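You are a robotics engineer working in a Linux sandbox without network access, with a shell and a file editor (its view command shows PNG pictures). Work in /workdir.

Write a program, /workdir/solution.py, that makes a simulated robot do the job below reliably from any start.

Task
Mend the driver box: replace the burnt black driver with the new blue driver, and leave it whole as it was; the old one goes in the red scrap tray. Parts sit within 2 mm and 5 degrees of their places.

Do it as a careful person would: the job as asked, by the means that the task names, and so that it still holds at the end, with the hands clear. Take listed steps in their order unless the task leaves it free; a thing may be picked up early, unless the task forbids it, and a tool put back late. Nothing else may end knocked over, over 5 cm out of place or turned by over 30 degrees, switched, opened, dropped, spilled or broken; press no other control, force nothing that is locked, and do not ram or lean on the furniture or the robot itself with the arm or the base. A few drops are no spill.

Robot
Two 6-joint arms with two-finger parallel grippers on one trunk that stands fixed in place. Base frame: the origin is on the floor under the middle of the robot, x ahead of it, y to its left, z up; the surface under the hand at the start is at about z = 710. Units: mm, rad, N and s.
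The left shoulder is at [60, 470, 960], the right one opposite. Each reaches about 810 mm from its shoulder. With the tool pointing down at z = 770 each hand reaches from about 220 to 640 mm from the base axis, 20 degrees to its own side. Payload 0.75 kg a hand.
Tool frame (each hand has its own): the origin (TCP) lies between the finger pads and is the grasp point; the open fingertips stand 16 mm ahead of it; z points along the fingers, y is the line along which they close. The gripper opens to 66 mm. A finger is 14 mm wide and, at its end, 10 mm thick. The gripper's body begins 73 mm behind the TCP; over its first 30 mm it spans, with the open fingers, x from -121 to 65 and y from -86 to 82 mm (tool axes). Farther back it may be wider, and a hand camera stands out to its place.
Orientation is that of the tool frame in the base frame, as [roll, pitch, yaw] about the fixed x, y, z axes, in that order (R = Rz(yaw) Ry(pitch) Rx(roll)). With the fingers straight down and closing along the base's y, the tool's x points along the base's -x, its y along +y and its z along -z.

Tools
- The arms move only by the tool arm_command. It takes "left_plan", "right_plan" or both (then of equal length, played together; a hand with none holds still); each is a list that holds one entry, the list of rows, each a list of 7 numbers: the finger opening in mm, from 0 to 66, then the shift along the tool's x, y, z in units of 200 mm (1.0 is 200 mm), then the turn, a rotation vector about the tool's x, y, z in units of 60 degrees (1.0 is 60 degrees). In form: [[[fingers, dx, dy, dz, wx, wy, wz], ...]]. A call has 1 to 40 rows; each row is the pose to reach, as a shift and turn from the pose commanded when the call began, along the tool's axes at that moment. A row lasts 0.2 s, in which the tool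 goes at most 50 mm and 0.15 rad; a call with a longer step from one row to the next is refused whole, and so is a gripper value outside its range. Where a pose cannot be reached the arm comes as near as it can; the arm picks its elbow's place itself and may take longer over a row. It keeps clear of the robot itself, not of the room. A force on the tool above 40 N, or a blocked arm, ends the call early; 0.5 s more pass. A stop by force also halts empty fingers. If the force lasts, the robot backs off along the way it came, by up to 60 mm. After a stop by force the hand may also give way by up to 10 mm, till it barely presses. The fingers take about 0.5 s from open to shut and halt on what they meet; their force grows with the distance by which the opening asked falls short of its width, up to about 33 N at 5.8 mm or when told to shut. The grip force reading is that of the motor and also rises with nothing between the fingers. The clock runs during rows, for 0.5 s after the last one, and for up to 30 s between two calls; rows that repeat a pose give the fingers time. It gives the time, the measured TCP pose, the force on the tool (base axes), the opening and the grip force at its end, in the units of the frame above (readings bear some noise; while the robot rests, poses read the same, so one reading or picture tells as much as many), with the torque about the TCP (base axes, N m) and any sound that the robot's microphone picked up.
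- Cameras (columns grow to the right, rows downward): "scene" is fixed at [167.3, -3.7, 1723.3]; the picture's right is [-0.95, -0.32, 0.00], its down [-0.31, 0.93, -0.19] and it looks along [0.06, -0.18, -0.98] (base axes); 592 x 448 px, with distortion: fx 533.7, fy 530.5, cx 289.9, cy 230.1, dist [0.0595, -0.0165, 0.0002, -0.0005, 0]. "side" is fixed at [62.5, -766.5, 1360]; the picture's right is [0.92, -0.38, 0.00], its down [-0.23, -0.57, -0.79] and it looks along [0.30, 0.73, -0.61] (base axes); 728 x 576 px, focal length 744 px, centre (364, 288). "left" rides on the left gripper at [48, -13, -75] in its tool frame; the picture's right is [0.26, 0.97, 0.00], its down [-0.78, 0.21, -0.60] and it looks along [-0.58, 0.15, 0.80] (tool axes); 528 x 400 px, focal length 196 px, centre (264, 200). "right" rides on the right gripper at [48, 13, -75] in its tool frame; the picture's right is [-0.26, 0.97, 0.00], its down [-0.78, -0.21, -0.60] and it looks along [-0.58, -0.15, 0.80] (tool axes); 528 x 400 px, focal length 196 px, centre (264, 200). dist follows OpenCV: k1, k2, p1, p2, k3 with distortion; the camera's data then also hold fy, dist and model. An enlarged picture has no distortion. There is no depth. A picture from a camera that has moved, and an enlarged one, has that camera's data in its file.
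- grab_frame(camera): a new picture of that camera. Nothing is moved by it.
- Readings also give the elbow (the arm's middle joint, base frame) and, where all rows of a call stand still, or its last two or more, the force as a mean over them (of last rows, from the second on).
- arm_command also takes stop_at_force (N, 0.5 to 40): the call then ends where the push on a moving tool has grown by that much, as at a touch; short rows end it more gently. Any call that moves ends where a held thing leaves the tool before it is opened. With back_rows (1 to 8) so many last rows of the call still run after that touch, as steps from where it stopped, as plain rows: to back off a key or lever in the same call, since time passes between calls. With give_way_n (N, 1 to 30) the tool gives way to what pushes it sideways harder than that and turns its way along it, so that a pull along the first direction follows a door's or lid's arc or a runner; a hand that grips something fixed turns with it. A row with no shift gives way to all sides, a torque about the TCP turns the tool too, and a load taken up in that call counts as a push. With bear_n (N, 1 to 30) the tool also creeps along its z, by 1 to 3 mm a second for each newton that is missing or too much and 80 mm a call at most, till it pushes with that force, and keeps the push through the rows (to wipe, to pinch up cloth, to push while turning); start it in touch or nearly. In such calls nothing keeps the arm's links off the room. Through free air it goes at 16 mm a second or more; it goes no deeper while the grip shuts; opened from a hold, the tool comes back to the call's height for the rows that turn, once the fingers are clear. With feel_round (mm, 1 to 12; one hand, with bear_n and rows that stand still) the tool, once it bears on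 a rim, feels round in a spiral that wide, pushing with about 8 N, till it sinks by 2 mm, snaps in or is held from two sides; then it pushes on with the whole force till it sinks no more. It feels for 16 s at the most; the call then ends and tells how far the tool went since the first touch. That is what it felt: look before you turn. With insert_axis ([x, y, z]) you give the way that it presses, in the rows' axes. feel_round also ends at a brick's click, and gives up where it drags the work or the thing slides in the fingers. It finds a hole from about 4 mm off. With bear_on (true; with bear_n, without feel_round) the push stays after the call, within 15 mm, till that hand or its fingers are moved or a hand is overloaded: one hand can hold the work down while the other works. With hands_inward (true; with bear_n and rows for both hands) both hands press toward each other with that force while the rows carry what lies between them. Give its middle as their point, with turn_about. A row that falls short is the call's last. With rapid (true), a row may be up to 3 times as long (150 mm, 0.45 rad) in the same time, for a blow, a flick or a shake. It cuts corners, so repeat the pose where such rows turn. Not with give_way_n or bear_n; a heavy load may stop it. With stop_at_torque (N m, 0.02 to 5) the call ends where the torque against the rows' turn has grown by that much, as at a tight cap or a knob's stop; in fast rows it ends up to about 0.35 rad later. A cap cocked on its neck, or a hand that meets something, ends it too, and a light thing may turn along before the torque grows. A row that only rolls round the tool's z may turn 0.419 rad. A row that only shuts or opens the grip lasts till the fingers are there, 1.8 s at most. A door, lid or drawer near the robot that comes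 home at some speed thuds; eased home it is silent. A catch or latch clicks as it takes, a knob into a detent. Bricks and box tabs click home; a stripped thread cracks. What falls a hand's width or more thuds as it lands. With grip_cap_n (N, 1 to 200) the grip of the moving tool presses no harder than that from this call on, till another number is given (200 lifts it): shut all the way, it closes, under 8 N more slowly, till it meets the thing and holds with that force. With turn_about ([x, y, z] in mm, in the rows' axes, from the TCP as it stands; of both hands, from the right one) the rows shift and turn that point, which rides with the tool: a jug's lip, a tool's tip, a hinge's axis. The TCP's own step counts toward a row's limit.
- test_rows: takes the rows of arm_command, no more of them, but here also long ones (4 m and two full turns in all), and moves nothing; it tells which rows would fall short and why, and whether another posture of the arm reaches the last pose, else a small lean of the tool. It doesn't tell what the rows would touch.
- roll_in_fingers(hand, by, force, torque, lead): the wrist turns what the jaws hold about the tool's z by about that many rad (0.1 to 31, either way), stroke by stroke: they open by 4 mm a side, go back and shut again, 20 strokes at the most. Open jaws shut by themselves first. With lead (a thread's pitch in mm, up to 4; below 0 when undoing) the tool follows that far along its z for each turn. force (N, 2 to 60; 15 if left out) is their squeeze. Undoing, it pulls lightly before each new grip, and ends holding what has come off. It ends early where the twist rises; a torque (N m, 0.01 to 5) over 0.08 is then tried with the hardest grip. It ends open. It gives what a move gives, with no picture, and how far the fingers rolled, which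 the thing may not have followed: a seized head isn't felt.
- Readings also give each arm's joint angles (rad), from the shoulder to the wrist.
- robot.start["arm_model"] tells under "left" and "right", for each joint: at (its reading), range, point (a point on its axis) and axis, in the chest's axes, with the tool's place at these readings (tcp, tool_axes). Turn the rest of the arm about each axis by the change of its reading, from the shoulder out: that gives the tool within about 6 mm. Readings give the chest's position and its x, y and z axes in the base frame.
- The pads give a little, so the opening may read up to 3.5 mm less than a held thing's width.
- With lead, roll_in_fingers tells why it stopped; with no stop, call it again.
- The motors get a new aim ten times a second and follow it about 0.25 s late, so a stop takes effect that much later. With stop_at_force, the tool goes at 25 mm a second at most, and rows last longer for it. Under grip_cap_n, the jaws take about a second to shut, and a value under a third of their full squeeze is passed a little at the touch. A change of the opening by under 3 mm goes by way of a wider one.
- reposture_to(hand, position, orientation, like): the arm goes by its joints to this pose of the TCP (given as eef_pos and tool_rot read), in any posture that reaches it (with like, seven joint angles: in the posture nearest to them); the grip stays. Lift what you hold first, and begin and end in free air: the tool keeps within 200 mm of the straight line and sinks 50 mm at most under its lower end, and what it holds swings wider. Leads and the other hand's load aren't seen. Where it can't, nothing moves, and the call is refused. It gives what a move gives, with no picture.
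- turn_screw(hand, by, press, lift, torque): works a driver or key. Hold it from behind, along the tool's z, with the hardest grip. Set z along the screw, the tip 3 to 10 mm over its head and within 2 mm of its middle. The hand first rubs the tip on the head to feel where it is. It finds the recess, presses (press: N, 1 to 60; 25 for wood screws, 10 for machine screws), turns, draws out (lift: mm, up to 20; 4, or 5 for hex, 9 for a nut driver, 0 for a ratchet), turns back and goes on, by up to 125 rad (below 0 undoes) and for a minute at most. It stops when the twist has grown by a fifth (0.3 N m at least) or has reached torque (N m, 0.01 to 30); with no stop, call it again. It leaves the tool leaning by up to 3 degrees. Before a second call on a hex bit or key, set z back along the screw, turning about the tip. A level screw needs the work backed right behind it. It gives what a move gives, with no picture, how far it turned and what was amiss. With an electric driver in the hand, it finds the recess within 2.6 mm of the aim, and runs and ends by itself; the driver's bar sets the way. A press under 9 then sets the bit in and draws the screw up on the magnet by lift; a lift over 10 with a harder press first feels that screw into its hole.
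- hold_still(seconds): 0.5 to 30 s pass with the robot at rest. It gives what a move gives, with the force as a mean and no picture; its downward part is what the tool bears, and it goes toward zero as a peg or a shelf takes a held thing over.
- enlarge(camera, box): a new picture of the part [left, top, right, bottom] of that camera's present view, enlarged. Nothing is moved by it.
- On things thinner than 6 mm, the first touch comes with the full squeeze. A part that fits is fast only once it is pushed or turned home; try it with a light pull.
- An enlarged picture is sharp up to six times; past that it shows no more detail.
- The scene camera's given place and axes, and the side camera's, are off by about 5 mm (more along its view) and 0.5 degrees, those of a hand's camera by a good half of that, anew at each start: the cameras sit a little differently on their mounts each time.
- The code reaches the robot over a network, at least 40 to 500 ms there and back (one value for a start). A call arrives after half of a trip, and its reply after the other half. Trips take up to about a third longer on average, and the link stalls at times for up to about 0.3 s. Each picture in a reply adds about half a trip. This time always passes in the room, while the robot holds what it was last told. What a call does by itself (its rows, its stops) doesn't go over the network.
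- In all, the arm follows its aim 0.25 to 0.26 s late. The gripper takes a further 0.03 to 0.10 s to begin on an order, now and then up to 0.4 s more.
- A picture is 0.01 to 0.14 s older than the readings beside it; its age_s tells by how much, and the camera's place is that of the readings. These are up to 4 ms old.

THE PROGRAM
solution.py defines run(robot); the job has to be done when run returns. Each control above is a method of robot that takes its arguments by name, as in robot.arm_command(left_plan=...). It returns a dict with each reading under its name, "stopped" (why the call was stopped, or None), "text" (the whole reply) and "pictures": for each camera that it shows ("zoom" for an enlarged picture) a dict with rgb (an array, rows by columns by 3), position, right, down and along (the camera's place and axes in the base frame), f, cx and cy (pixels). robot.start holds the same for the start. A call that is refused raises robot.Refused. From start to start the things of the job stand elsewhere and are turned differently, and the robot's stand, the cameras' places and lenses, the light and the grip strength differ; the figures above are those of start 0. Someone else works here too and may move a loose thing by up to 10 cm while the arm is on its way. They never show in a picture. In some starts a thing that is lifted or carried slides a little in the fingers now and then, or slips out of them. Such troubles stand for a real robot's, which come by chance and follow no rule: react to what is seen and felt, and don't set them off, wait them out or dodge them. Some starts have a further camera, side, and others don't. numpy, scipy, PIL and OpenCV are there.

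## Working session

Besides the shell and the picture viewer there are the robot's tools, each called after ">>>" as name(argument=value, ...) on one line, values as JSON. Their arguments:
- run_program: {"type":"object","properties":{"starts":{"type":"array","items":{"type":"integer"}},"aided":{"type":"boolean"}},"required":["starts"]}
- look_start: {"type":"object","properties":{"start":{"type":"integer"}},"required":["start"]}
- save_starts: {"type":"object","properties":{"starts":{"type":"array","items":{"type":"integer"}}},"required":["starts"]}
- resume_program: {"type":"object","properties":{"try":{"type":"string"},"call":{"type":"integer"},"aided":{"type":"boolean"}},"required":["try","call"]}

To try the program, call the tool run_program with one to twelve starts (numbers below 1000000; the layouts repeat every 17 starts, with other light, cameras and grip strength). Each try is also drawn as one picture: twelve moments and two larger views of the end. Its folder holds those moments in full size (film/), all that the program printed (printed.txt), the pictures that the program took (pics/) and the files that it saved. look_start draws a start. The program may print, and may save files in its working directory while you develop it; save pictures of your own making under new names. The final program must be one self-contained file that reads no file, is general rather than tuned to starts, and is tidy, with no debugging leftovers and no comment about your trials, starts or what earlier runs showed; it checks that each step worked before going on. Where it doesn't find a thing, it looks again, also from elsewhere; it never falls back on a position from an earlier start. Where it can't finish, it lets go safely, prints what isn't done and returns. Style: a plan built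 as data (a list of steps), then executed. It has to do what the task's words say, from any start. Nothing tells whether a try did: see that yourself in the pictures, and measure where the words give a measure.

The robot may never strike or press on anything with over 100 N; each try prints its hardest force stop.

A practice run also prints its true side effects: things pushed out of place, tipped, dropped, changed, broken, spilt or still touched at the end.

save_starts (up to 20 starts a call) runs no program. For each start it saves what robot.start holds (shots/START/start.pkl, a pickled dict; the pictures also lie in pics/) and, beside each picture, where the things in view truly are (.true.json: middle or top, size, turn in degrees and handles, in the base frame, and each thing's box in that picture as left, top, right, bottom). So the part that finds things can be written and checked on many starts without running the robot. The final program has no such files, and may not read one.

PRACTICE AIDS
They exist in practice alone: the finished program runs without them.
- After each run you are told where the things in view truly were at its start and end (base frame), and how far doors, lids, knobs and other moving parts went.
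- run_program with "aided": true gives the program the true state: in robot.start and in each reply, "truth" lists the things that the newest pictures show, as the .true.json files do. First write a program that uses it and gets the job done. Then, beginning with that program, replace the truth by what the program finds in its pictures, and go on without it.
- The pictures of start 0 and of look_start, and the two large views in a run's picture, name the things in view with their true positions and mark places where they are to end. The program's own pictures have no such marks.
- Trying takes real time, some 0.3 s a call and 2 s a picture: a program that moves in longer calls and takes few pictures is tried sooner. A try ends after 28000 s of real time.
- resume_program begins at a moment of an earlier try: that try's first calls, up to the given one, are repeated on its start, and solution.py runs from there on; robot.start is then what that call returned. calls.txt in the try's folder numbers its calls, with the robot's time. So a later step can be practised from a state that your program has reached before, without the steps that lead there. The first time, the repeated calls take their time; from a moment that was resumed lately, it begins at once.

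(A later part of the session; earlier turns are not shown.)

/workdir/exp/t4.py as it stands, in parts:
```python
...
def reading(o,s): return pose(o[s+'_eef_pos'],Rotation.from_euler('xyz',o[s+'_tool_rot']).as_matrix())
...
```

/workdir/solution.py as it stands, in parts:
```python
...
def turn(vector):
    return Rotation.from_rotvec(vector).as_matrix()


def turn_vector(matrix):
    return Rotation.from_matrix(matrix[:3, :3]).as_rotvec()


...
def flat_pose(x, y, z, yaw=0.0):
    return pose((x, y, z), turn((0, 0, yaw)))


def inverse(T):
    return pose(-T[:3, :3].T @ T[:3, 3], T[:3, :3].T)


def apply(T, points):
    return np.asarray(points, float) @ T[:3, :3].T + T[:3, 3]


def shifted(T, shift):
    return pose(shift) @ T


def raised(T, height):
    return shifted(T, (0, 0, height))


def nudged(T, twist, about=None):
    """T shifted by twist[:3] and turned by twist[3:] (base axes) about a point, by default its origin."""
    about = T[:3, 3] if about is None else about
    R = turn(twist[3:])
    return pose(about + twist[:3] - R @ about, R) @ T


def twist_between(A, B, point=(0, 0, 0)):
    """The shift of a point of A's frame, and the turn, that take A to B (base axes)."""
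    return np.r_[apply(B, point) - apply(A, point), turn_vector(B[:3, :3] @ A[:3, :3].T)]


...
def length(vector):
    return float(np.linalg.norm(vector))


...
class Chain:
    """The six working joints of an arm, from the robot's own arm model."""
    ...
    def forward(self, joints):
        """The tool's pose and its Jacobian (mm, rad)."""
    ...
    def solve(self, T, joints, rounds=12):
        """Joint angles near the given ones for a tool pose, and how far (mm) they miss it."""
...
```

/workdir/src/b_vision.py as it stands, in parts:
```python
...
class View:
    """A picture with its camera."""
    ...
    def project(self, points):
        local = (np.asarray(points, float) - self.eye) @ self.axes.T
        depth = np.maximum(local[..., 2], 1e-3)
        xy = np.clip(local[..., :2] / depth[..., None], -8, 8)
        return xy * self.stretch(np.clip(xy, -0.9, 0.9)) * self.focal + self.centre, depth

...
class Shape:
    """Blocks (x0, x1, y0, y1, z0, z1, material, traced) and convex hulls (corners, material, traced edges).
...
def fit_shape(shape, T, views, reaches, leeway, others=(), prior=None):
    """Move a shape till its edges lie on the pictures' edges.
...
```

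```bash
cd /workdir && cat > src/c_models.py <<'EOF'
# ---------------------------------------------------------------- the things of the job (mm)

TABLE_Z = 710.0
BOARD_Z = TABLE_Z + 42.0
SLOTS = (-57.0, -19.0, 19.0, 57.0)
SEAT_Z = 3.0
PIN_LENGTH = 5.9
SINK_MIDDLE = 1.05
DRIVER_HEIGHT = 24.75
HOOD_HEIGHT = 35.0


def driver_blocks(burnt=False, pins=True):
    """A driver stands on the tips of its pins; its yellow end points along -x."""
    sink, board = (DARK, DARK) if burnt else (BLUE, RED)
    blocks = [(-11.95, 11.95, -9, 9, 8.4, 9.9, board, True),
              (-11.95, -6.85, -9, 9, 9.9, 9.95, YELLOW, True),
              (-11, -7.4, -1.8, 1.8, 9.9, 11.2, SCREEN, False),
              (-5.85, 7.95, -6.46, 6.46, 9.9, 13.4, sink, True)]
    blocks += [(-5.85, 7.95, y - 0.68, y + 0.68, 13.4, DRIVER_HEIGHT, sink, True) for y in np.linspace(-5.78, 5.78, 5)]
    for y in (-6.35, 6.35):
        blocks.append((-10.2, 10.2, y - 1.27, y + 1.27, PIN_LENGTH, 8.4, DARK, True))
        if pins:
            blocks.append((-9.3, 9.3, y - 0.4, y + 0.4, 0, PIN_LENGTH, SCREEN, False))
    return blocks


def placed(blocks, x, y, z):
    return [tuple(np.add(b[:6], (x, x, y, y, z, z))) + b[6:] for b in blocks]


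def box_blocks(drivers):
    """The box's origin is the middle of its board. drivers: "good", "burnt", "unknown" or None for each slot."""
    blocks = [(-55, 55, -100, 100, -42, -1.6, METAL, False), (-49.8, 49.8, -94.6, 94.6, -1.6, 0, GREEN, True)]
    blocks += [(-20.3, 20.3, y - 2.1, y + 2.1, 0, 8.2, DARK, True) for y in (-78.6, 78.6)]
    for y, driver in zip(SLOTS, drivers):
        slot = [(-18.1, -12.95, -9.6, 9.6, 0, 0.05, YELLOW, True),
                (33.15, 43.05, -13, 3.9, 0, 8.75, WHITE, True),
                (34, 43, 8, 17, 0, 11.3, SCREEN, False)]
        slot += [(-11.5, 11.5, row - 2.3, row + 2.3, 0, 8.55, DARK, True) for row in (-6.35, 6.35)]
        if driver == "unknown":
            slot.append((-12.5, 12.5, -9.5, 9.5, 8.6, SEAT_Z + DRIVER_HEIGHT, SCREEN, False))
        elif driver:
            slot += placed(driver_blocks(driver == "burnt", pins=False), 0, 0, SEAT_Z)
        blocks += placed(slot, 0, y, 0)
    return blocks


def hood_blocks():
    slots = [(-15, 15, y - 2, y + 2, HOOD_HEIGHT, HOOD_HEIGHT + 0.03, HOLE, True) for y in range(-70, 71, 10)]
    return [(-24, 24, -85, 85, 0, HOOD_HEIGHT, WHITE, True)] + slots


def finger_shape(opening, material=DARK):
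    """The last 30 mm of both fingers, about the point between their pads."""
    hulls = []
    for side in (-1, 1):
        corners = []
        for back in (0, 30):
            front, rear = 4.94 + 0.19 * back, -4.94 - 0.36 * back
            inner, outer = opening / 2 - 0.17 + 0.106 * back, opening / 2 + 1.51 + 0.458 * back
            outline = ((front, inner), (front, outer), (rear, outer), (rear, inner))
            corners += [(x, side * (y + 0.011 * x), 16 - back + 0.043 * x) for x, y in outline]
        edges = [(i, (i + 1) % 4) for i in range(4)] + [(i, i + 4) for i in range(4)]
        hulls.append((np.array(corners), material, edges))
    return Shape(hulls=hulls)


def finger_screen(opening):
    """All that the fingers may hide from their own camera."""
    hulls = []
    for side in (-1, 1):
        corners = []
        for back, inner, outer, front, rear in ((-0.6, -0.6, 2.2, 5.4, -5.6), (30, 2.2, 16.5, 11.2, -17),
                                                (45, 3.5, 36, 19, -40), (70, 5, 50, 24, -70)):
            corners += [(x, side * (opening / 2 + y), 16 - back) for x in (front, rear) for y in (inner, outer)]
        hulls += [(np.array(corners[k:k + 8]), SCREEN, []) for k in (0, 4, 8)]
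    return Shape(hulls=hulls)


NEW_DRIVER = Shape(driver_blocks(), spacing=0.5)
BURNT_DRIVER = Shape(driver_blocks(burnt=True), spacing=0.5)
HOOD = Shape(hood_blocks())


EOF
cat > src/e_hand.py <<'EOF'
# ---------------------------------------------------------------- one arm with its gripper and camera

DOWN = np.diag([-1.0, 1.0, -1.0])
OPEN, SHUT = 66.0, 0.0


class Trouble(Exception):
    """A step did not work as meant."""


class Hand:
    """Moves the fingers to poses in the room as the hand's camera sees it.

    The joints are soft and stick, so each rests somewhere in a band about its aim. The bands' middles and
    widths are learnt from the readings, and the aim is led ahead of each joint by what that joint lags.
    """

    HALF_BANDS = np.array([3.3, 20.0, 5.0, 4.0, 6.5, 4.5]) * 1e-3
    STIFFNESS = np.array([70.0, 100.0, 115.0, 60.0, 60.0, 11.0]) * 1e3

    def __init__(self, robot, side):
        self.robot, self.side = robot, side
        self.chain = Chain(robot.start, side)
        self.take_readings(robot.start)
        self.aim = self.reading.copy()
        self.opening = min(OPEN, self.width)
        self.fingers = pose((3.7, 0.0, -1.5))
        self.bias = np.zeros(6)
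        self.play = np.stack([np.zeros(6), self.HALF_BANDS], 1)
        self.doubt = np.array([np.diag([0.02, 0.3 * half]) ** 2 for half in self.HALF_BANDS])
        self.heard = ""

    def take_readings(self, reply):
        own = {key[len(self.side) + 1:]: value for key, value in reply.items() if key.startswith(self.side + "_")}
        self.reading = pose(own["eef_pos"], Rotation.from_euler("xyz", own["tool_rot"]).as_matrix())
        self.joints = np.array(own["joint angles"])[self.chain.used]
        self.width = own["grip_width"]

    @property
    def pose(self):
        return nudged(self.reading @ self.fingers, self.bias)

    def as_read(self, T):
        return nudged(T, -self.bias) @ inverse(self.fingers)

    def view(self, picture):
        view = View(picture)
        correction = self.pose @ inverse(self.reading @ self.fingers)
        view.eye, view.axes = apply(correction, view.eye), view.axes @ correction[:3, :3].T
        return view

    def look(self):
        return self.view(self.robot.grab_frame(camera=self.side)["pictures"][self.side])

    def look_closer(self, view, points):
        return self.view(enlarged(self.robot, self.side, view, points))

    def screen(self):
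        return finger_screen(self.width), self.pose

    def find_fingers(self):
        """The camera sits a little differently each time; its picture of the fingers tells how."""
        view = self.look()
        fit = fit_shape(finger_shape(self.width), self.pose, [view], (7, 5, 3, 2, 1, 0.6), [3] * 3 + [0.004] * 3)
        if fit.share > 0.6:
            self.fingers = self.fingers @ inverse(self.pose) @ fit.pose
        return fit.share > 0.6

    def level_by(self, T, z):
        """Correct the hand's pose by a thing seen at T that is known to stand level at the height z."""
        before = self.pose
        tilt = np.cross(T[:3, 2], (0, 0, 1))
        level = nudged(T, np.r_[0, 0, 0, tilt], before[:3, 3])
        after = nudged(before, np.r_[0, 0, z - level[2, 3], tilt])
        self.bias = twist_between(self.reading @ self.fingers, after)
        return after @ inverse(before) @ T

    def send(self, aims, opening):
        """Command a string of aims, cut into rows and calls that the robot takes."""
        rows, last = [], self.aim
        for aim in aims:
            rows += between(last, aim, 48.0, 0.145)
            last = aim
        self.opening, self.heard = float(opening), ""
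        for first in range(0, len(rows), 40):
            part = rows[first:first + 40]
            steps = [inverse(self.aim) @ aim for aim in part]
            plan = [[self.opening, *(s[:3, 3] / 200).tolist(), *(turn_vector(s) / np.radians(60)).tolist()]
                    for s in steps]
            reply = self.robot.arm_command(**{self.side + "_plan": [plan]})
            self.take_readings(reply)
            self.heard += " ".join(line for line in reply["text"].splitlines() if line.startswith("heard"))
            if reply["stopped"]:
                self.aim = self.reading.copy()
                self.doubt[:, 0, 0] = 0.02 ** 2
                raise Trouble(f"the {self.side} arm was stopped: {reply['stopped']}")
            self.aim = part[-1]

    def lag(self):
        return np.linalg.solve(self.chain.forward(self.joints)[1], twist_between(self.aim, self.reading))

    def move(self, *poses, opening=None, pace=30.0, push=0.0, free=True, rest=1):
        """Go through poses in straight lines, by pace (mm) a row.

        push: a force (N, upward) that is built up on top of the last pose. free: nothing is touched on the way.
        """
        last, joints, setout = self.reading, self.joints, self.joints
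        offset = inverse(self.chain.forward(joints)[0]) @ self.reading
        heading, extreme, aims = np.zeros(6), joints, []
        for goal in map(self.as_read, poses):
            for T in between(last, goal, pace, min(0.13, pace / 150)):
                joints = self.chain.solve(T @ inverse(offset), joints)[0]
                turned = np.abs(joints - extreme) > 1e-3
                heading = np.where(turned, np.sign(joints - extreme), heading)
                extreme = np.where(turned, joints, extreme)
                J = self.chain.forward(joints)[1]
                lead = heading * self.play[:, 1] - self.play[:, 0]
                aims.append(nudged(T, J @ lead))
            last = goal
        if push:
            aims += between(aims[-1], nudged(aims[-1], J @ (J[2] * push / self.STIFFNESS)), 2.5, 0.02)
        self.send(aims + aims[-1:] * rest, self.opening if opening is None else opening)
        if free:
            self.learn_play(heading, self.joints - setout)

    def learn_play(self, heading, travel):
        lag, far = self.lag(), length(travel)
        for j in range(6):
            self.doubt[j] += np.diag([0.03 * far + 3e-4, 0.15 * far * self.HALF_BANDS[j] + 1e-4]) ** 2
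            sense = np.array([1.0, -heading[j]])
            noise = 1.5e-3 if heading[j] else self.play[j, 1]
            gain = self.doubt[j] @ sense / (sense @ self.doubt[j] @ sense + noise ** 2)
            self.play[j] += gain * (lag[j] - sense @ self.play[j])
            self.doubt[j] -= np.outer(gain, sense @ self.doubt[j])
        self.play[:, 1] = np.clip(self.play[:, 1], 0.4 * self.HALF_BANDS, 2.0 * self.HALF_BANDS)

    def grip(self, opening):
        """Work the fingers with every joint in the middle of its band, so that the hand gives way evenly."""
        self.move(self.pose, free=False, rest=0)
        self.send([self.aim] * 3, opening)


def between(A, B, reach, angle):
    """Evenly spaced poses after A up to B, no farther apart than reach (mm) and angle (rad)."""
    twist = twist_between(A, B)
    count = max(1, int(np.ceil(max(length(twist[:3]) / reach, length(twist[3:]) / angle))))
    return [nudged(A, twist * (k + 1) / count) for k in range(count)]


def enlarged(robot, camera, view, points):
    """A sharper picture of the part of a view that holds the points."""
    pixels = np.clip(view.project(points)[0], 0, view.size)
    share = np.clip((np.ptp(pixels, axis=0) / view.size).max(), 1 / 6, 0.95)
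    half = np.floor(share * view.size / 2)
    middle = np.round(np.clip((pixels.min(0) + pixels.max(0)) / 2, half, view.size - half))
    box = [int(v) for v in np.r_[middle - half, middle + half]]
    return robot.enlarge(camera=camera, box=box)["pictures"]["zoom"]


EOF
cat > exp/dev.py <<'EOF'
import pickle
np.set_printoptions(precision=2,suppress=True,linewidth=200)
LOG=[]
class Spy:
    def __init__(s,r): s.r=r; s.start=r.start; s.Refused=r.Refused; s.last=r.start; s.truth=r.start.get('truth'); LOG.append(('start',None,dict(r.start)))
    def __getattr__(s,k):
        f=getattr(s.r,k)
        def g(**kw):
            o=f(**kw); LOG.append((k,kw,dict(o))); s.last=o
            if 'truth' in o: s.truth=o['truth']
            if 'time_s' in o and 'right_eef_pos' in o: s.read=o
            return o
        return g
def note(tag,**kw): LOG.append(('note',tag,kw))
def dump(): pickle.dump(LOG,open('log.pkl','wb'))
def thing(r,name): return [t for t in r.truth if t['name']==name and 'centre' in t]
def tw(t): return '[%5.2f %5.2f %5.2f | %5.2f %5.2f %5.2f]'%(*t[:3],*np.degrees(t[3:]))
def down(yaw,tilt=0): return turn([0,0,np.radians(yaw)])@DOWN@turn([0,np.radians(-tilt),0])
EOF
cat > exp/e4.py <<'EOF'
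def run(robot):
    robot=Spy(robot)
    try: go(robot)
    finally: dump()
def go(robot):
    A=Hand(robot,'right'); A.opening=0
    print('fingers',A.find_fingers(),tw(twist_between(np.eye(4),A.fingers)))
    box=Shape(box_blocks(('good',None,'good','good')))
    Tb=flat_pose(400,-68,752); 
    A.move(raised(A.pose,5))
    Td=A.pose@pose((0,0,25.5),DOWN)@pose((-1,0,0))
    v=A.look()
    f=fit_shape(box,Tb,[v],(12,8,5,3,2),[10]*3+[.08]*3,[A.screen(),(BURNT_DRIVER,Td)]); Tb=A.level_by(f.pose,752); print(f.share,tw(A.bias))
    hold=[inverse(A.pose)@A.pose@pose((0,0,25.5),DOWN)@pose((-1,0,0))]
    state=dict(Tb=Tb)
    def measure(tag,first=False):
        Tb=state['Tb']; Td=A.pose@hold[0]
        v=A.look(); z=A.look_closer(v,apply(Tb,[(-20,-45,0),(-20,10,0),(10,-19,30)]))
        f=fit_shape(box,Tb,[v,z],(4,2,1.2,.6),[3]*3+[.02]*3,[A.screen(),(BURNT_DRIVER,Td)])
        g=fit_shape(BURNT_DRIVER,Td,[z],(4,2,1.2,.6,.4) if first else (1.5,.8,.5),[2,.7,2,.02,.05,.02],[A.screen(),(box,f.pose)])
        hold[0]=inverse(A.pose)@g.pose
        note(tag,views=[v,z],Tb=f.pose,Td=g.pose,H=A.pose,w=A.width)
        Tb=state['Tb']=A.level_by(f.pose,752)
        seat=Tb@pose((0,-19,3)); e=twist_between(np.eye(4),inverse(seat)@A.pose@hold[0])
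        print(tag,'off',tw(e),'share %.2f %.2f'%(f.share,g.share),'box',Tb[:2,3],'hold',tw(twist_between(pose((0,0,0),DOWN),hold[0])),'F',robot.read['right_ft_force'],A.heard)
        return seat,e
    seat,e=measure('first',True)
    for dx,dy in ((0,0),(0,0),(0,1.0),(1.5,0),(0,-2)):
        print('--- aim',dx,dy)
        for i in range(3):
            A.move(seat@pose((dx,dy,8.5))@inverse(hold[0]),pace=5)
            seat,e=measure('hover')
            if np.hypot(e[0]-dx,e[1]-dy)<.4: break
        print('play',A.play.T*1e3)
        A.move(seat@pose((dx,dy,3))@inverse(hold[0]),pace=2,free=False); seat,e=measure('down')
        A.move(seat@pose((e[0],e[1],0))@inverse(hold[0]),pace=2,free=False,push=-6); seat,e=measure('push6')
        A.move(seat@pose((e[0],e[1],min(e[2]-1,0)))@inverse(hold[0]),pace=2,free=False,push=-14); seat,e=measure('push14')
        print([(t['centre'],t['tilt'],t['yaw']) for t in thing(robot,'burnt black driver')+thing(robot,'stepper driver box')])
        A.grip(0); seat,e=measure('relax')
        for F in (4,8,12,16):
            A.move(raised(A.pose,1),pace=2,free=False,push=F if e[2]<4 else 1); seat,e=measure('pull%d'%F)
            if e[2]>5: break
        A.move(seat@pose((0,0,14))@inverse(hold[0]),pace=5); seat,e=measure('up')
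EOF
cat > mk.sh <<'EOF'
#!/bin/bash
# usage: mk.sh exp-file  -> experiment build
cat src/[a-e]_*.py exp/dev.py "$@" > solution.py
EOF
chmod +x mk.sh; ./mk.sh exp/e4.py && python3 -c "import solution"
```

```text
(no output)
```

>>> resume_program(try="006_start7", call=81, aided=true)

```text
start 7: the program crashed; ended at 245 s after 160 calls; force stops 0; side effects: db burnt is still touched; picture: runs/008_start7/film.png
truly, at the start (base frame, mm): blue driver middle [405.0, -3.0, 768.0], turned -90.0 degrees; blue driver middle [405.0, -41.0, 768.0], turned -90.0 degrees; blue driver middle [491.0, -83.0, 722.0], turned 146.0 degrees; blue driver middle [405.0, -117.0, 768.0], turned -90.0 degrees; white slotted hood middle [405.0, -60.0, 770.0], turned -90.0 degrees; burnt black driver middle [405.0, -79.0, 768.0], turned -90.0 degrees; red scrap tray top [355.0, -260.0, 714.0], turned -90.0 degrees; green spares tray middle [355.0, 130.0, 714.0], turned -90.0 degrees; red scrap tray middle [355.0, -260.0, 722.0], turned -90.0 degrees; stepper driver box middle [405.0, -60.0, 736.0], turned -90.0 degrees; leaflet middle [631.0, -68.0, 843.0], turned -89.0 degrees
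truly, at the end (base frame, mm): blue driver middle [401.0, -11.0, 768.0], turned -91.0 degrees; blue driver middle [400.0, -49.0, 768.0], turned -91.0 degrees; blue driver middle [491.0, -83.0, 722.0], turned 146.0 degrees; blue driver middle [398.0, -124.0, 767.0], turned -91.0 degrees; white slotted hood middle [459.0, -384.0, 727.0], turned -90.0 degrees; burnt black driver middle [398.0, -89.0, 779.0], turned -91.0 degrees; red scrap tray top [355.0, -260.0, 714.0], turned -90.0 degrees; stepper driver box middle [400.0, -68.0, 736.0], turned -91.0 degrees; red scrap tray middle [355.0, -260.0, 722.0], turned -90.0 degrees; leaflet middle [631.0, -68.0, 843.0], turned -89.0 degrees; green spares tray middle [355.0, 130.0, 714.0], turned -90.0 degrees
.28 -1.17 27.56 |  0.35 -4.12 -0.19] F [-0.2, -0.9, -2.9] 
up off [ 0.24 -0.61 14.34 | -0.18  0.41  0.08] share 0.88 0.86 box [399.2  -64.39] hold [-7.19 -1.20 28.72 |  0.35 -3.54 -0.21] F [0.0, 0.7, 0.5] 
--- aim 0 -2
hover off [ 0.75 -0.99 10.39 |  0.14  1.33  0.16] share 0.87 0.88 box [399.28 -64.41] hold [-6.98 -1.03 28.25 |  0.31 -1.94 -0.19] F [3.3, 2.3, -0.3] 
hover off [-1.00 -2.02  7.20 |  0.25  0.23  0.13] share 0.88 0.89 box [399.39 -64.4 ] hold [-6.96 -1.05 28.14 |  0.23 -2.03 -0.07] F [5.0, 5.0, -2.6] 
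hover off [-0.61 -1.84  8.98 | -0.13 -0.12  0.18] share 0.87 0.89 box [399.18 -64.36] hold [-7.14 -0.68 28.32 |  0.31 -2.15 -0.22] F [-2.2, -2.8, -0.6] 
play [[ -4.05 -15.35 -18.08   5.16  13.71  -6.87]
 [  2.61  19.99   6.48   1.69   5.58   2.9 ]]
down off [ 1.04 -0.21  6.44 |  0.37 -0.20 -0.24] share 0.89 0.92 box [399.07 -64.31] hold [-6.71 -0.73 28.12 |  0.27 -1.99 -0.24] F [-0.2, -0.4, 2.1] 
push6 off [ 0.53 -0.17 -0.56 | -0.36 -0.15 -0.22] share 0.87 0.89 box [399.25 -64.25] hold [-6.87 -1.01 27.87 |  0.54 -2.41 -0.03] F [-7.5, -7.0, 18.2] heard: snap
push14 off [ 0.12 -0.15 -0.78 |  0.12  0.12 -0.15] share 0.87 0.93 box [399.29 -64.27] hold [-6.82 -1.01 27.95 |  0.50 -2.18 -0.00] F [1.6, 2.1, 29.6] 
[([399.0, -87.0, 767.0], 1, -91.0), ([400.0, -68.0, 736.0], 0, -91.0)]
relax off [ 0.23 -0.17 -0.52 | -0.14 -0.58 -0.32] share 0.89 0.89 box [399.26 -64.43] hold [-6.88 -1.09 27.81 |  0.55 -2.59 -0.07] F [1.3, 1.0, 4.5] 
pull4 off [ 0.03 -0.19  0.75 | -0.24 -0.09 -0.55] share 0.86 0.90 box [399.32 -64.46] hold [-6.90 -0.81 27.56 |  0.60 -2.11  0.03] F [3.5, 3.8, -9.9] 
pull8 off [ 8.09  7.73 25.08 |  1.60 -2.63 -0.90] share 0.80 0.96 box [399.71 -64.57] hold [-7.38 -0.82 27.91 |  0.60 -2.52  0.00] F [-0.7, -0.8, -2.0] heard: pop
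up off [-0.89 -2.75 12.04 |  0.16  0.27 -0.35] share 0.84 0.89 box [399.39 -64.43] hold [-6.15 -1.80 28.87 |  0.48 -1.98 -0.21] F [-0.8, -0.1, 0.8] 
Traceback (most recent call last):
  File "solution.py", line 649, in run
    finally: dump()
             ~~~~^^
  File "solution.py", line 642, in dump
    def dump(): pickle.dump(LOG,open('log.pkl','wb'))
                ~~~~~~~~~~~^^^^^^^^^^^^^^^^^^^^^^^^^^
_pickle.PicklingError: Can't pickle <class '<run_path>.View'>: import of module '<run_path>' failed
```

```bash
cd /workdir && cat runs/008_start7/printed.txt | cut -c1-210
```

```text
fingers False [ 3.70  0.00 -1.50 |  0.00  0.00  0.00]
0.8045685279187818 [ 0.00  0.00 -0.06 | -1.69  0.39 -0.00]
first off [-3.85 -1.60 49.79 | -2.64 -0.16 -0.33] share 0.84 0.30 box [399.34 -64.14] hold [-2.37  0.38 25.01 | -0.39 -0.51  0.99] F [-0.1, 0.1, -3.0] 
--- aim 0 0
hover off [ 0.60  0.10  9.90 | -1.33  0.20  1.10] share 0.85 0.34 box [399.53 -64.15] hold [-1.96  0.07 24.78 |  1.93  0.09  0.01] F [-2.4, -3.0, 2.9] 
hover off [ 2.83  1.09  8.50 | -0.31 -0.48  0.47] share 0.82 0.32 box [399.63 -64.47] hold [-3.36 -0.69 27.62 |  2.13 -0.46 -0.64] F [4.7, 5.7, -1.9] 
hover off [ 1.13  0.20  8.38 | -0.90 -0.05  0.54] share 0.84 0.39 box [399.49 -64.83] hold [-3.68 -1.36 28.43 |  3.38 -0.20 -1.04] F [3.6, 4.9, -2.4] 
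play [[ -3.24 -20.98 -10.06   3.41   6.05  -3.27]
 [  3.23  22.89   3.56   3.87   3.31   3.66]]
down off [ 1.87  1.44  6.12 | -0.01  0.26 -0.24] share 0.85 0.36 box [399.83 -64.4 ] hold [-4.12 -1.31 28.38 |  3.61  0.18 -0.87] F [2.9, 3.1, 6.1] 
push6 off [ 3.46  2.18 -0.76 | -2.04 -2.51 -1.61] share 0.85 0.62 box [399.54 -64.21] hold [-6.45 -2.01 28.76 |  5.46 -2.62  1.03] F [0.3, 0.4, 21.0] 
push14 off [ 2.56  3.79 -2.29 |  3.47  1.00 -0.13] share 0.86 0.77 box [400.17 -64.33] hold [-7.00 -1.49 27.83 |  1.83 -2.24  0.88] F [-1.7, -1.0, 36.3] 
[([402.0, -84.0, 765.0], 5, -91.0), ([400.0, -68.0, 736.0], 0, -91.0)]
relax off [ 2.48  4.22 -1.87 |  4.42  0.60 -0.10] share 0.88 0.85 box [399.77 -64.73] hold [-6.61 -1.30 27.40 |  0.87 -2.65  0.55] F [3.6, 3.2, 1.9] 
pull4 off [ 4.91  8.19 11.87 |  5.04 -0.71 -0.05] share 0.86 0.82 box [400.3  -64.84] hold [-7.30 -1.17 27.74 |  0.89 -3.21  0.43] F [0.0, 0.7, -2.4] 
up off [-1.12 -1.49 12.60 | -0.08  1.27  0.23] share 0.87 0.90 box [399.58 -64.56] hold [-6.94 -1.07 27.92 |  0.47 -2.23  0.27] F [-4.2, -5.1, 0.7] 
--- aim 0 0
hover off [ 0.76  1.24 10.07 |  0.19  0.21 -0.28] share 0.87 0.87 box [399.4 -64.3] hold [-6.84 -0.95 28.18 |  0.37 -2.06  0.17] F [1.4, 0.7, 2.0] 
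hover off [ 0.52  0.48 11.00 |  0.33 -0.28  0.09] share 0.88 0.90 box [399.6  -64.64] hold [-6.84 -1.07 27.99 |  0.26 -2.03  0.11] F [5.5, 5.4, -2.6] 
hover off [-0.08  0.06  9.36 |  0.16 -0.38 -0.14] share 0.87 0.88 box [399.34 -64.55] hold [-7.23 -1.22 28.11 |  0.31 -2.44  0.18] F [-3.9, -4.5, -0.2] 
play [[ -2.49 -21.7  -12.7    2.98  13.25   0.09]
 [  3.26  21.29   6.34   3.7    5.13   3.63]]
down off [ 1.41 -0.20  5.01 |  0.00 -0.13 -0.12] share 0.88 0.88 box [399.59 -64.13] hold [-7.21 -0.90 28.11 |  0.51 -2.54  0.17] F [-7.5, -9.6, 6.3] 
push6 off [ 0.31 -0.12 -0.49 | -0.09  0.58  0.01] share 0.88 0.89 box [399.39 -64.36] hold [-6.84 -1.34 27.90 |  0.56 -2.51  0.31] F [-5.4, -6.2, 22.3] heard: snap
push14 off [ 0.09 -0.16 -0.69 | -0.01  0.22 -0.05] share 0.86 0.90 box [399.47 -64.21] hold [-7.02 -0.99 27.68 |  0.63 -2.10  0.30] F [-1.8, -1.9, 20.8] 
[([399.0, -87.0, 767.0], 1, -91.0), ([400.0, -68.0, 736.0], 0, -91.0)]
relax off [ 0.18 -0.14 -0.52 |  0.14 -0.00  0.00] share 0.87 0.91 box [399.44 -64.31] hold [-6.95 -1.04 27.67 |  0.63 -2.51  0.26] F [-1.1, -0.1, 3.3] 
pull4 off [ 0.18 -0.14  0.86 |  0.10 -0.06  0.04] share 0.87 0.86 box [399.54 -64.6 ] hold [-7.07 -1.16 27.34 |  0.52 -2.64  0.34] F [-2.0, -1.6, -9.1] 
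pull8 off [ 8.64  8.85 25.61 |  1.86 -2.56  0.04] share 0.79 0.94 box [399.96 -64.74] hold [-7.27 -0.93 27.90 |  0.58 -2.96  0.24] F [2.0, 2.0, -2.0] heard: pop
up off [ 0.37 -1.23 11.40 |  0.32  1.46  0.27] share 0.87 0.89 box [399.35 -64.44] hold [-6.71 -1.08 28.26 |  0.48 -1.96  0.10] F [0.0, -0.4, 0.7] 
--- aim 0 1.0
hover off [ 0.53  1.03  9.05 | -0.13 -0.08 -0.17] share 0.87 0.87 box [399.33 -64.29] hold [-6.91 -0.87 27.99 |  0.32 -2.07  0.06] F [1.7, 3.3, -0.6] 
hover off [-0.23 -0.18  6.32 | -0.09 -0.23 -0.21] share 0.87 0.87 box [399.37 -64.4 ] hold [-7.22 -1.04 28.06 |  0.40 -2.31  0.11] F [4.2, 3.3, 0.3] 
hover off [-1.09 -0.16  6.61 | -0.05 -0.31  0.14] share 0.88 0.86 box [399.41 -64.43] hold [-7.14 -0.91 28.06 |  0.48 -2.73  0.09] F [-0.6, -1.7, -1.8] 
play [[ -4.2  -19.88  -6.78   3.3    7.8   -0.43]
 [  2.38  21.04   7.77   1.86   6.96   1.99]]
down off [ 1.37 -0.13  5.70 | -0.28  0.92  0.15] share 0.89 0.90 box [399.56 -64.39] hold [-7.01 -1.33 28.22 |  0.64 -1.80  0.04] F [-4.8, -6.6, 1.9] 
push6 off [-0.12 -0.13 -0.41 |  0.04  0.31  0.12] share 0.87 0.93 box [399.24 -64.19] hold [-6.75 -1.11 27.93 |  0.71 -1.69  0.22] F [-1.3, -2.9, 9.3] heard: snap
push14 off [ 0.06 -0.13 -0.83 |  0.17 -0.23 -0.03] share 0.85 0.94 box [399.4  -63.96] hold [-6.75 -1.02 27.69 |  0.71 -1.75  0.23] F [1.6, 1.3, 31.0] 
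[([399.0, -87.0, 767.0], 1, -91.0), ([400.0, -68.0, 736.0], 0, -91.0)]
relax off [ 0.17 -0.13 -0.29 |  0.12 -0.57 -0.10] share 0.85 0.89 box [399.29 -64.24] hold [-6.67 -1.18 27.72 |  0.69 -2.14  0.33] F [0.8, 1.2, 3.9] 
pull4 off [ 0.25 -0.23  2.09 |  0.08 -0.69  0.05] share 0.88 0.86 box [399.32 -64.45] hold [-7.00 -1.02 27.90 |  0.57 -2.48  0.10] F [-2.0, 0.0, -9.5] 
pull8 off [ 8.85  8.60 28.64 |  2.07 -3.53 -0.01] share 0.79 1.00 box [399.92 -64.45] hold [-7.37 -1.10 27.87 |  0.62 -3.14  0.14] F [0.1, 0.6, -3.8] heard: pop
up off [ 0.30  2.85 15.74 | -0.03  1.17 -0.02] share 0.86 0.86 box [399.54 -64.56] hold [-7.02 -0.95 28.15 |  0.28 -1.89  0.04] F [-3.9, -4.5, 0.9] 
--- aim 1.5 0
hover off [ 1.11 -0.49  8.44 |  0.62  0.39  0.23] share 0.87 0.88 box [399.95 -64.23] hold [-7.35 -1.09 27.96 |  0.30 -1.78  0.00] F [5.5, 4.9, -1.8] 
hover off [ 3.58 -0.14  7.82 | -0.48 -0.02  0.10] share 0.85 0.89 box [399.3  -64.17] hold [-6.92 -0.67 28.32 |  0.27 -1.75 -0.04] F [-4.5, -4.9, 1.0] 
hover off [ 1.63  0.53  8.74 |  0.13  0.24 -0.10] share 0.87 0.89 box [399.52 -64.37] hold [-6.68 -0.88 28.24 |  0.30 -1.50  0.01] F [5.1, 5.3, -3.2] 
play [[ -3.74 -14.61 -19.77   3.52  13.89  -0.75]
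 [  2.8   19.73   6.09   1.87   5.47   2.58]]
down off [ 2.48  0.90  5.63 |  0.13 -0.83 -0.06] share 0.85 0.86 box [399.46 -64.21] hold [-6.73 -0.88 27.83 |  0.35 -2.33  0.02] F [0.5, 0.6, 2.3] 
push6 off [ 3.08  0.56  3.20 |  0.13 -0.13  0.30] share 0.89 0.86 box [399.66 -64.13] hold [-7.09 -0.90 28.23 |  0.45 -2.57 -0.11] F [-1.0, -2.3, 19.8] 
push14 off [ 3.90  0.45 -0.10 | -0.34 -0.30  0.54] share 0.86 0.85 box [399.43 -63.95] hold [-7.00 -0.99 27.78 |  0.62 -3.02 -0.35] F [-5.4, -5.1, 34.6] 
[([403.0, -86.0, 767.0], 1, -90.0), ([400.0, -68.0, 736.0], 0, -91.0)]
relax off [ 4.01  0.48  0.49 | -0.26 -0.59  0.87] share 0.86 0.87 box [399.62 -64.13] hold [-7.10 -1.07 27.67 |  0.59 -3.35 -0.43] F [3.4, 2.5, -0.6] 
pull4 off [ 3.85  0.44  1.37 | -0.26 -0.91  1.04] share 0.87 0.86 box [399.54 -64.36] hold [-7.22 -1.04 27.20 |  0.59 -3.68 -0.39] F [1.7, 2.1, -9.1] 
pull8 off [ 3.65  0.42  3.81 | -0.20 -0.19  1.30] share 0.86 0.85 box [399.34 -64.5 ] hold [-7.03 -1.17 27.43 |  0.39 -2.84 -0.27] F [0.0, -0.3, -13.3] 
pull12 off [15.29 14.03 40.86 |  3.08 -4.01  1.39] share 0.77 1.00 box [399.21 -64.47] hold [-7.28 -1.17 27.56 |  0.35 -4.12 -0.19] F [-0.2, -0.9, -2.9] 
up off [ 0.24 -0.61 14.34 | -0.18  0.41  0.08] share 0.88 0.86 box [399.2  -64.39] hold [-7.19 -1.20 28.72 |  0.35 -3.54 -0.21] F [0.0, 0.7, 0.5] 
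--- aim 0 -2
hover off [ 0.75 -0.99 10.39 |  0.14  1.33  0.16] share 0.87 0.88 box [399.28 -64.41] hold [-6.98 -1.03 28.25 |  0.31 -1.94 -0.19] F [3.3, 2.3, -0.3] 
hover off [-1.00 -2.02  7.20 |  0.25  0.23  0.13] share 0.88 0.89 box [399.39 -64.4 ] hold [-6.96 -1.05 28.14 |  0.23 -2.03 -0.07] F [5.0, 5.0, -2.6] 
hover off [-0.61 -1.84  8.98 | -0.13 -0.12  0.18] share 0.87 0.89 box [399.18 -64.36] hold [-7.14 -0.68 28.32 |  0.31 -2.15 -0.22] F [-2.2, -2.8, -0.6] 
play [[ -4.05 -15.35 -18.08   5.16  13.71  -6.87]
 [  2.61  19.99   6.48   1.69   5.58   2.9 ]]
down off [ 1.04 -0.21  6.44 |  0.37 -0.20 -0.24] share 0.89 0.92 box [399.07 -64.31] hold [-6.71 -0.73 28.12 |  0.27 -1.99 -0.24] F [-0.2, -0.4, 2.1] 
push6 off [ 0.53 -0.17 -0.56 | -0.36 -0.15 -0.22] share 0.87 0.89 box [399.25 -64.25] hold [-6.87 -1.01 27.87 |  0.54 -2.41 -0.03] F [-7.5, -7.0, 18.2] heard: snap
push14 off [ 0.12 -0.15 -0.78 |  0.12  0.12 -0.15] share 0.87 0.93 box [399.29 -64.27] hold [-6.82 -1.01 27.95 |  0.50 -2.18 -0.00] F [1.6, 2.1, 29.6] 
[([399.0, -87.0, 767.0], 1, -91.0), ([400.0, -68.0, 736.0], 0, -91.0)]
relax off [ 0.23 -0.17 -0.52 | -0.14 -0.58 -0.32] share 0.89 0.89 box [399.26 -64.43] hold [-6.88 -1.09 27.81 |  0.55 -2.59 -0.07] F [1.3, 1.0, 4.5] 
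pull4 off [ 0.03 -0.19  0.75 | -0.24 -0.09 -0.55] share 0.86 0.90 box [399.32 -64.46] hold [-6.90 -0.81 27.56 |  0.60 -2.11  0.03] F [3.5, 3.8, -9.9] 
pull8 off [ 8.09  7.73 25.08 |  1.60 -2.63 -0.90] share 0.80 0.96 box [399.71 -64.57] hold [-7.38 -0.82 27.91 |  0.60 -2.52  0.00] F [-0.7, -0.8, -2.0] heard: pop
up off [-0.89 -2.75 12.04 |  0.16  0.27 -0.35] share 0.84 0.89 box [399.39 -64.43] hold [-6.15 -1.80 28.87 |  0.48 -1.98 -0.21] F [-0.8, -0.1, 0.8] 
Traceback (most recent call last):
  File "solution.py", line 649, in run
    finally: dump()
             ~~~~^^
  File "solution.py", line 642, in dump
    def dump(): pickle.dump(LOG,open('log.pkl','wb'))
                ~~~~~~~~~~~^^^^^^^^^^^^^^^^^^^^^^^^^^
_pickle.PicklingError: Can't pickle <class '<run_path>.View'>: import of module '<run_path>' failed
```

```bash
cd /workdir
cat > exp/e5.py <<'EOF'
def run(robot):
    robot=Spy(robot)
    try: go(robot)
    finally: dump()
def go(robot):
    A=Hand(robot,'right'); L=Hand(robot,'left')
    for H in (A,L): H.aim[:3,:3]=DOWN
    L.move(pose((330,330,1000),DOWN))
    rng=np.random.default_rng(0)
    G=pose((420,-90,830),DOWN)
    A.move(raised(G,60)); A.move(G)
    def rec(tag,T):
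        e=twist_between(T,A.pose); note(tag,T=T,P=A.pose,aim=A.aim.copy(),lag=A.lag(),q=A.joints,play=A.play.copy())
        print(tag,tw(e),'lag',np.round(A.lag()*1e3,1))
    for i in range(6):
        T=shifted(G,rng.uniform(-10,10,3)); A.move(T,pace=5); rec('learn',T)
    print(A.play.T*1e3)
    for pace,rest in ((2,1),(5,1),(5,4),(12,1)):
        print('pace',pace,rest)
        for i in range(6):
            T=shifted(G,(rng.uniform(-1,1),rng.uniform(-1,1),0)) if i>2 else G
            A.move(raised(T,14),pace=8,free=False); A.move(T,pace=pace,free=False,rest=rest); rec('vert',T)
    for pace in (2,5):
        print('preload pace',pace)
        J=A.chain.forward(A.joints)[1]
        for i in range(6):
            T=shifted(G,(rng.uniform(-1,1),rng.uniform(-1,1),0)) if i>2 else G
            A.move(nudged(raised(T,20),J@np.array([.012,0,0,.015,0,.015])),raised(T,14),T,pace=pace,free=False); rec('pre',T)
    print('steps')
    A.move(raised(G,20),pace=8,free=False)
    for z in range(14,-1,-2):
        A.move(raised(G,z),pace=2,free=False); rec('step',raised(G,z))
    print('dither')
    for i in range(8):
        T=shifted(G,rng.uniform(-2,2,3)); R=A.as_read(T); J=A.chain.forward(A.joints)[1]
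        aims=[]
        for k,a in enumerate(np.linspace(.008,0,9)):
            aims+=[nudged(R,J@((-1)**k*(A.play[:,1]+a)-A.play[:,0]))]*2
        A.send(aims+[nudged(R,J@-A.play[:,0])],66); rec('dither',T)
EOF
./mk.sh exp/e5.py && python3 -c "import solution"
```

```text
(no output)
```

>>> run_program(starts=[14], aided=true)

```text
start 14: the program ran to its end; ended at 204 s after 86 calls; force stops 0; side effects: none; picture: runs/009_start14/film.png
truly, at the start (base frame, mm): blue driver middle [405.0, -3.0, 768.0], turned -90.0 degrees; blue driver middle [405.0, -41.0, 768.0], turned -90.0 degrees; blue driver middle [463.0, 144.0, 722.0], turned -170.0 degrees; blue driver middle [405.0, -117.0, 768.0], turned -90.0 degrees; white slotted hood middle [405.0, -60.0, 770.0], turned -90.0 degrees; burnt black driver middle [405.0, -79.0, 768.0], turned -90.0 degrees; red scrap tray top [355.0, -260.0, 714.0], turned -90.0 degrees; red scrap tray middle [355.0, -260.0, 722.0], turned -90.0 degrees; stepper driver box middle [405.0, -60.0, 736.0], turned -90.0 degrees; leaflet middle [658.0, -169.0, 843.0], turned -91.0 degrees; green spares tray middle [355.0, 130.0, 714.0], turned -90.0 degrees
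truly, at the end (base frame, mm): blue driver middle [405.0, -3.0, 768.0], turned -90.0 degrees; blue driver middle [405.0, -41.0, 768.0], turned -90.0 degrees; blue driver middle [463.0, 144.0, 722.0], turned -170.0 degrees; blue driver middle [405.0, -117.0, 768.0], turned -90.0 degrees; white slotted hood middle [405.0, -60.0, 770.0], turned -90.0 degrees; burnt black driver middle [405.0, -79.0, 768.0], turned -90.0 degrees; red scrap tray top [355.0, -260.0, 714.0], turned -90.0 degrees; stepper driver box middle [405.0, -60.0, 736.0], turned -90.0 degrees; red scrap tray middle [355.0, -260.0, 722.0], turned -90.0 degrees; leaflet middle [658.0, -169.0, 843.0], turned -91.0 degrees; green spares tray middle [355.0, 130.0, 714.0], turned -90.0 degrees
.09 -0.06  0.03] lag [ -2.7   0.6 -18.5  -5.3  22.4  -2. ]
preload pace 2
pre [-0.40  0.40  1.59 |  0.21 -0.17 -0.03] lag [  3.2  -5.  -11.1   0.3  17.8   1.8]
pre [-0.00  0.10  1.40 |  0.21 -0.00 -0.15] lag [  1.5  -3.  -14.1   2.6  20.9   1.3]
pre [ 0.50  0.90  1.19 |  0.32 -0.12 -0.15] lag [  1.9  -1.5 -16.3   2.5  18.8   1.7]
pre [-0.19  0.72  2.10 |  0.09  0.00  0.09] lag [  3.1  -1.8 -18.9   1.1  26.   -0.7]
pre [ 0.01  0.61  1.79 |  0.32 -0.17  0.09] lag [  2.4  -4.7 -12.4   1.8  17.3  -1.7]
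pre [ 0.54  0.95  2.18 |  0.32 -0.29 -0.09] lag [  2.7  -4.1 -14.9   0.2  17.9   2.3]
preload pace 5
pre [ 1.20  0.10  1.89 |  0.09 -0.17  0.02] lag [  1.2  -1.1 -19.5  -1.2  23.7  -0.7]
pre [ 0.19 -0.11  1.37 |  0.09 -0.40  0.09] lag [ 3.4 -5.5 -9.4 -4.3 15.3  1.5]
pre [ 0.70  0.69  2.29 |  0.09 -0.17  0.09] lag [  2.7  -1.4 -20.4  -1.2  25.   -0.4]
pre [ 1.03  0.52  2.19 |  0.21 -0.17  0.21] lag [  1.4  -1.9 -19.1   0.3  22.7  -4.2]
pre [ 1.02  0.82  2.79 |  0.09 -0.11  0.02] lag [  2.1  -0.3 -24.1  -0.4  28.3  -0. ]
pre [ 0.34  0.48  1.47 |  0.09 -0.40 -0.02] lag [  3.9  -3.7 -13.1  -4.3  17.2   4.1]
steps
step [-0.10  0.80  1.39 |  0.21 -0.11 -0.03] lag [  0.4  -2.3 -15.5  -4.6  20.2   1.4]
step [ 0.19  1.19  0.99 |  0.21 -0.23  0.09] lag [  1.   -1.  -16.4  -0.5  18.5   0.5]
step [ 0.39  0.79  1.29 |  0.32 -0.23  0.09] lag [  2.4  -3.  -13.8  -1.8  16.4  -3.5]
step [ 0.30  0.29  2.29 |  0.21 -0.11  0.09] lag [ -0.8  -3.9 -10.8   1.1  18.   -6.2]
step [ 0.70  0.70  0.19 |  0.21 -0.11 -0.03] lag [ -0.8   1.  -17.4   1.1  18.8  -4. ]
step [ 0.40  0.40  1.39 |  0.09 -0.11 -0.03] lag [ -0.3  -1.2 -17.6  -0.4  22.6  -0.8]
step [ 0.40  0.50  1.69 |  0.09 -0.11 -0.03] lag [ -0.2  -1.3 -18.4  -3.2  23.6  -0.7]
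step [ 0.30  0.50  1.70 |  0.09 -0.00 -0.03] lag [ -0.6  -0.5 -19.8  -1.7  25.6  -1.7]
dither
dither [-1.04 -1.10  0.90 | -0.09  0.00 -0.03] lag [-0.  16.2 -3.  -4.  16.7 -0.2]
dither [-3.68  0.19  0.50 | -0.09  0.11 -0.09] lag [ 4.7 14.6  1.3 -2.3 15.4  4.9]
dither [-0.82 -0.79 -0.36 |  0.09 -0.00 -0.09] lag [-0.7 17.7 -1.5 -1.8 11.4 -0.8]
dither [-1.22  1.00  0.12 |  0.09  0.11  0.03] lag [  1.6  21.5 -10.3  -0.1  17.8  -1.3]
dither [-1.20  0.15  0.55 | -0.09  0.11 -0.21] lag [ 1.2 20.5 -9.9 -2.3 20.7  3.3]
dither [ 0.18  0.39 -0.60 | -0.09  0.11 -0.09] lag [ -0.3  26.1 -16.3  -2.5  21.5  -0.1]
dither [-1.56  1.07  0.40 |  0.21  0.06  0.03] lag [ 1.9 19.  -6.8  0.6 14.6 -1.2]
dither [-0.20 -0.19  1.32 |  0.09  0.00  0.03] lag [-0.8 18.2 -8.4 -1.8 17.7 -3. ]
```

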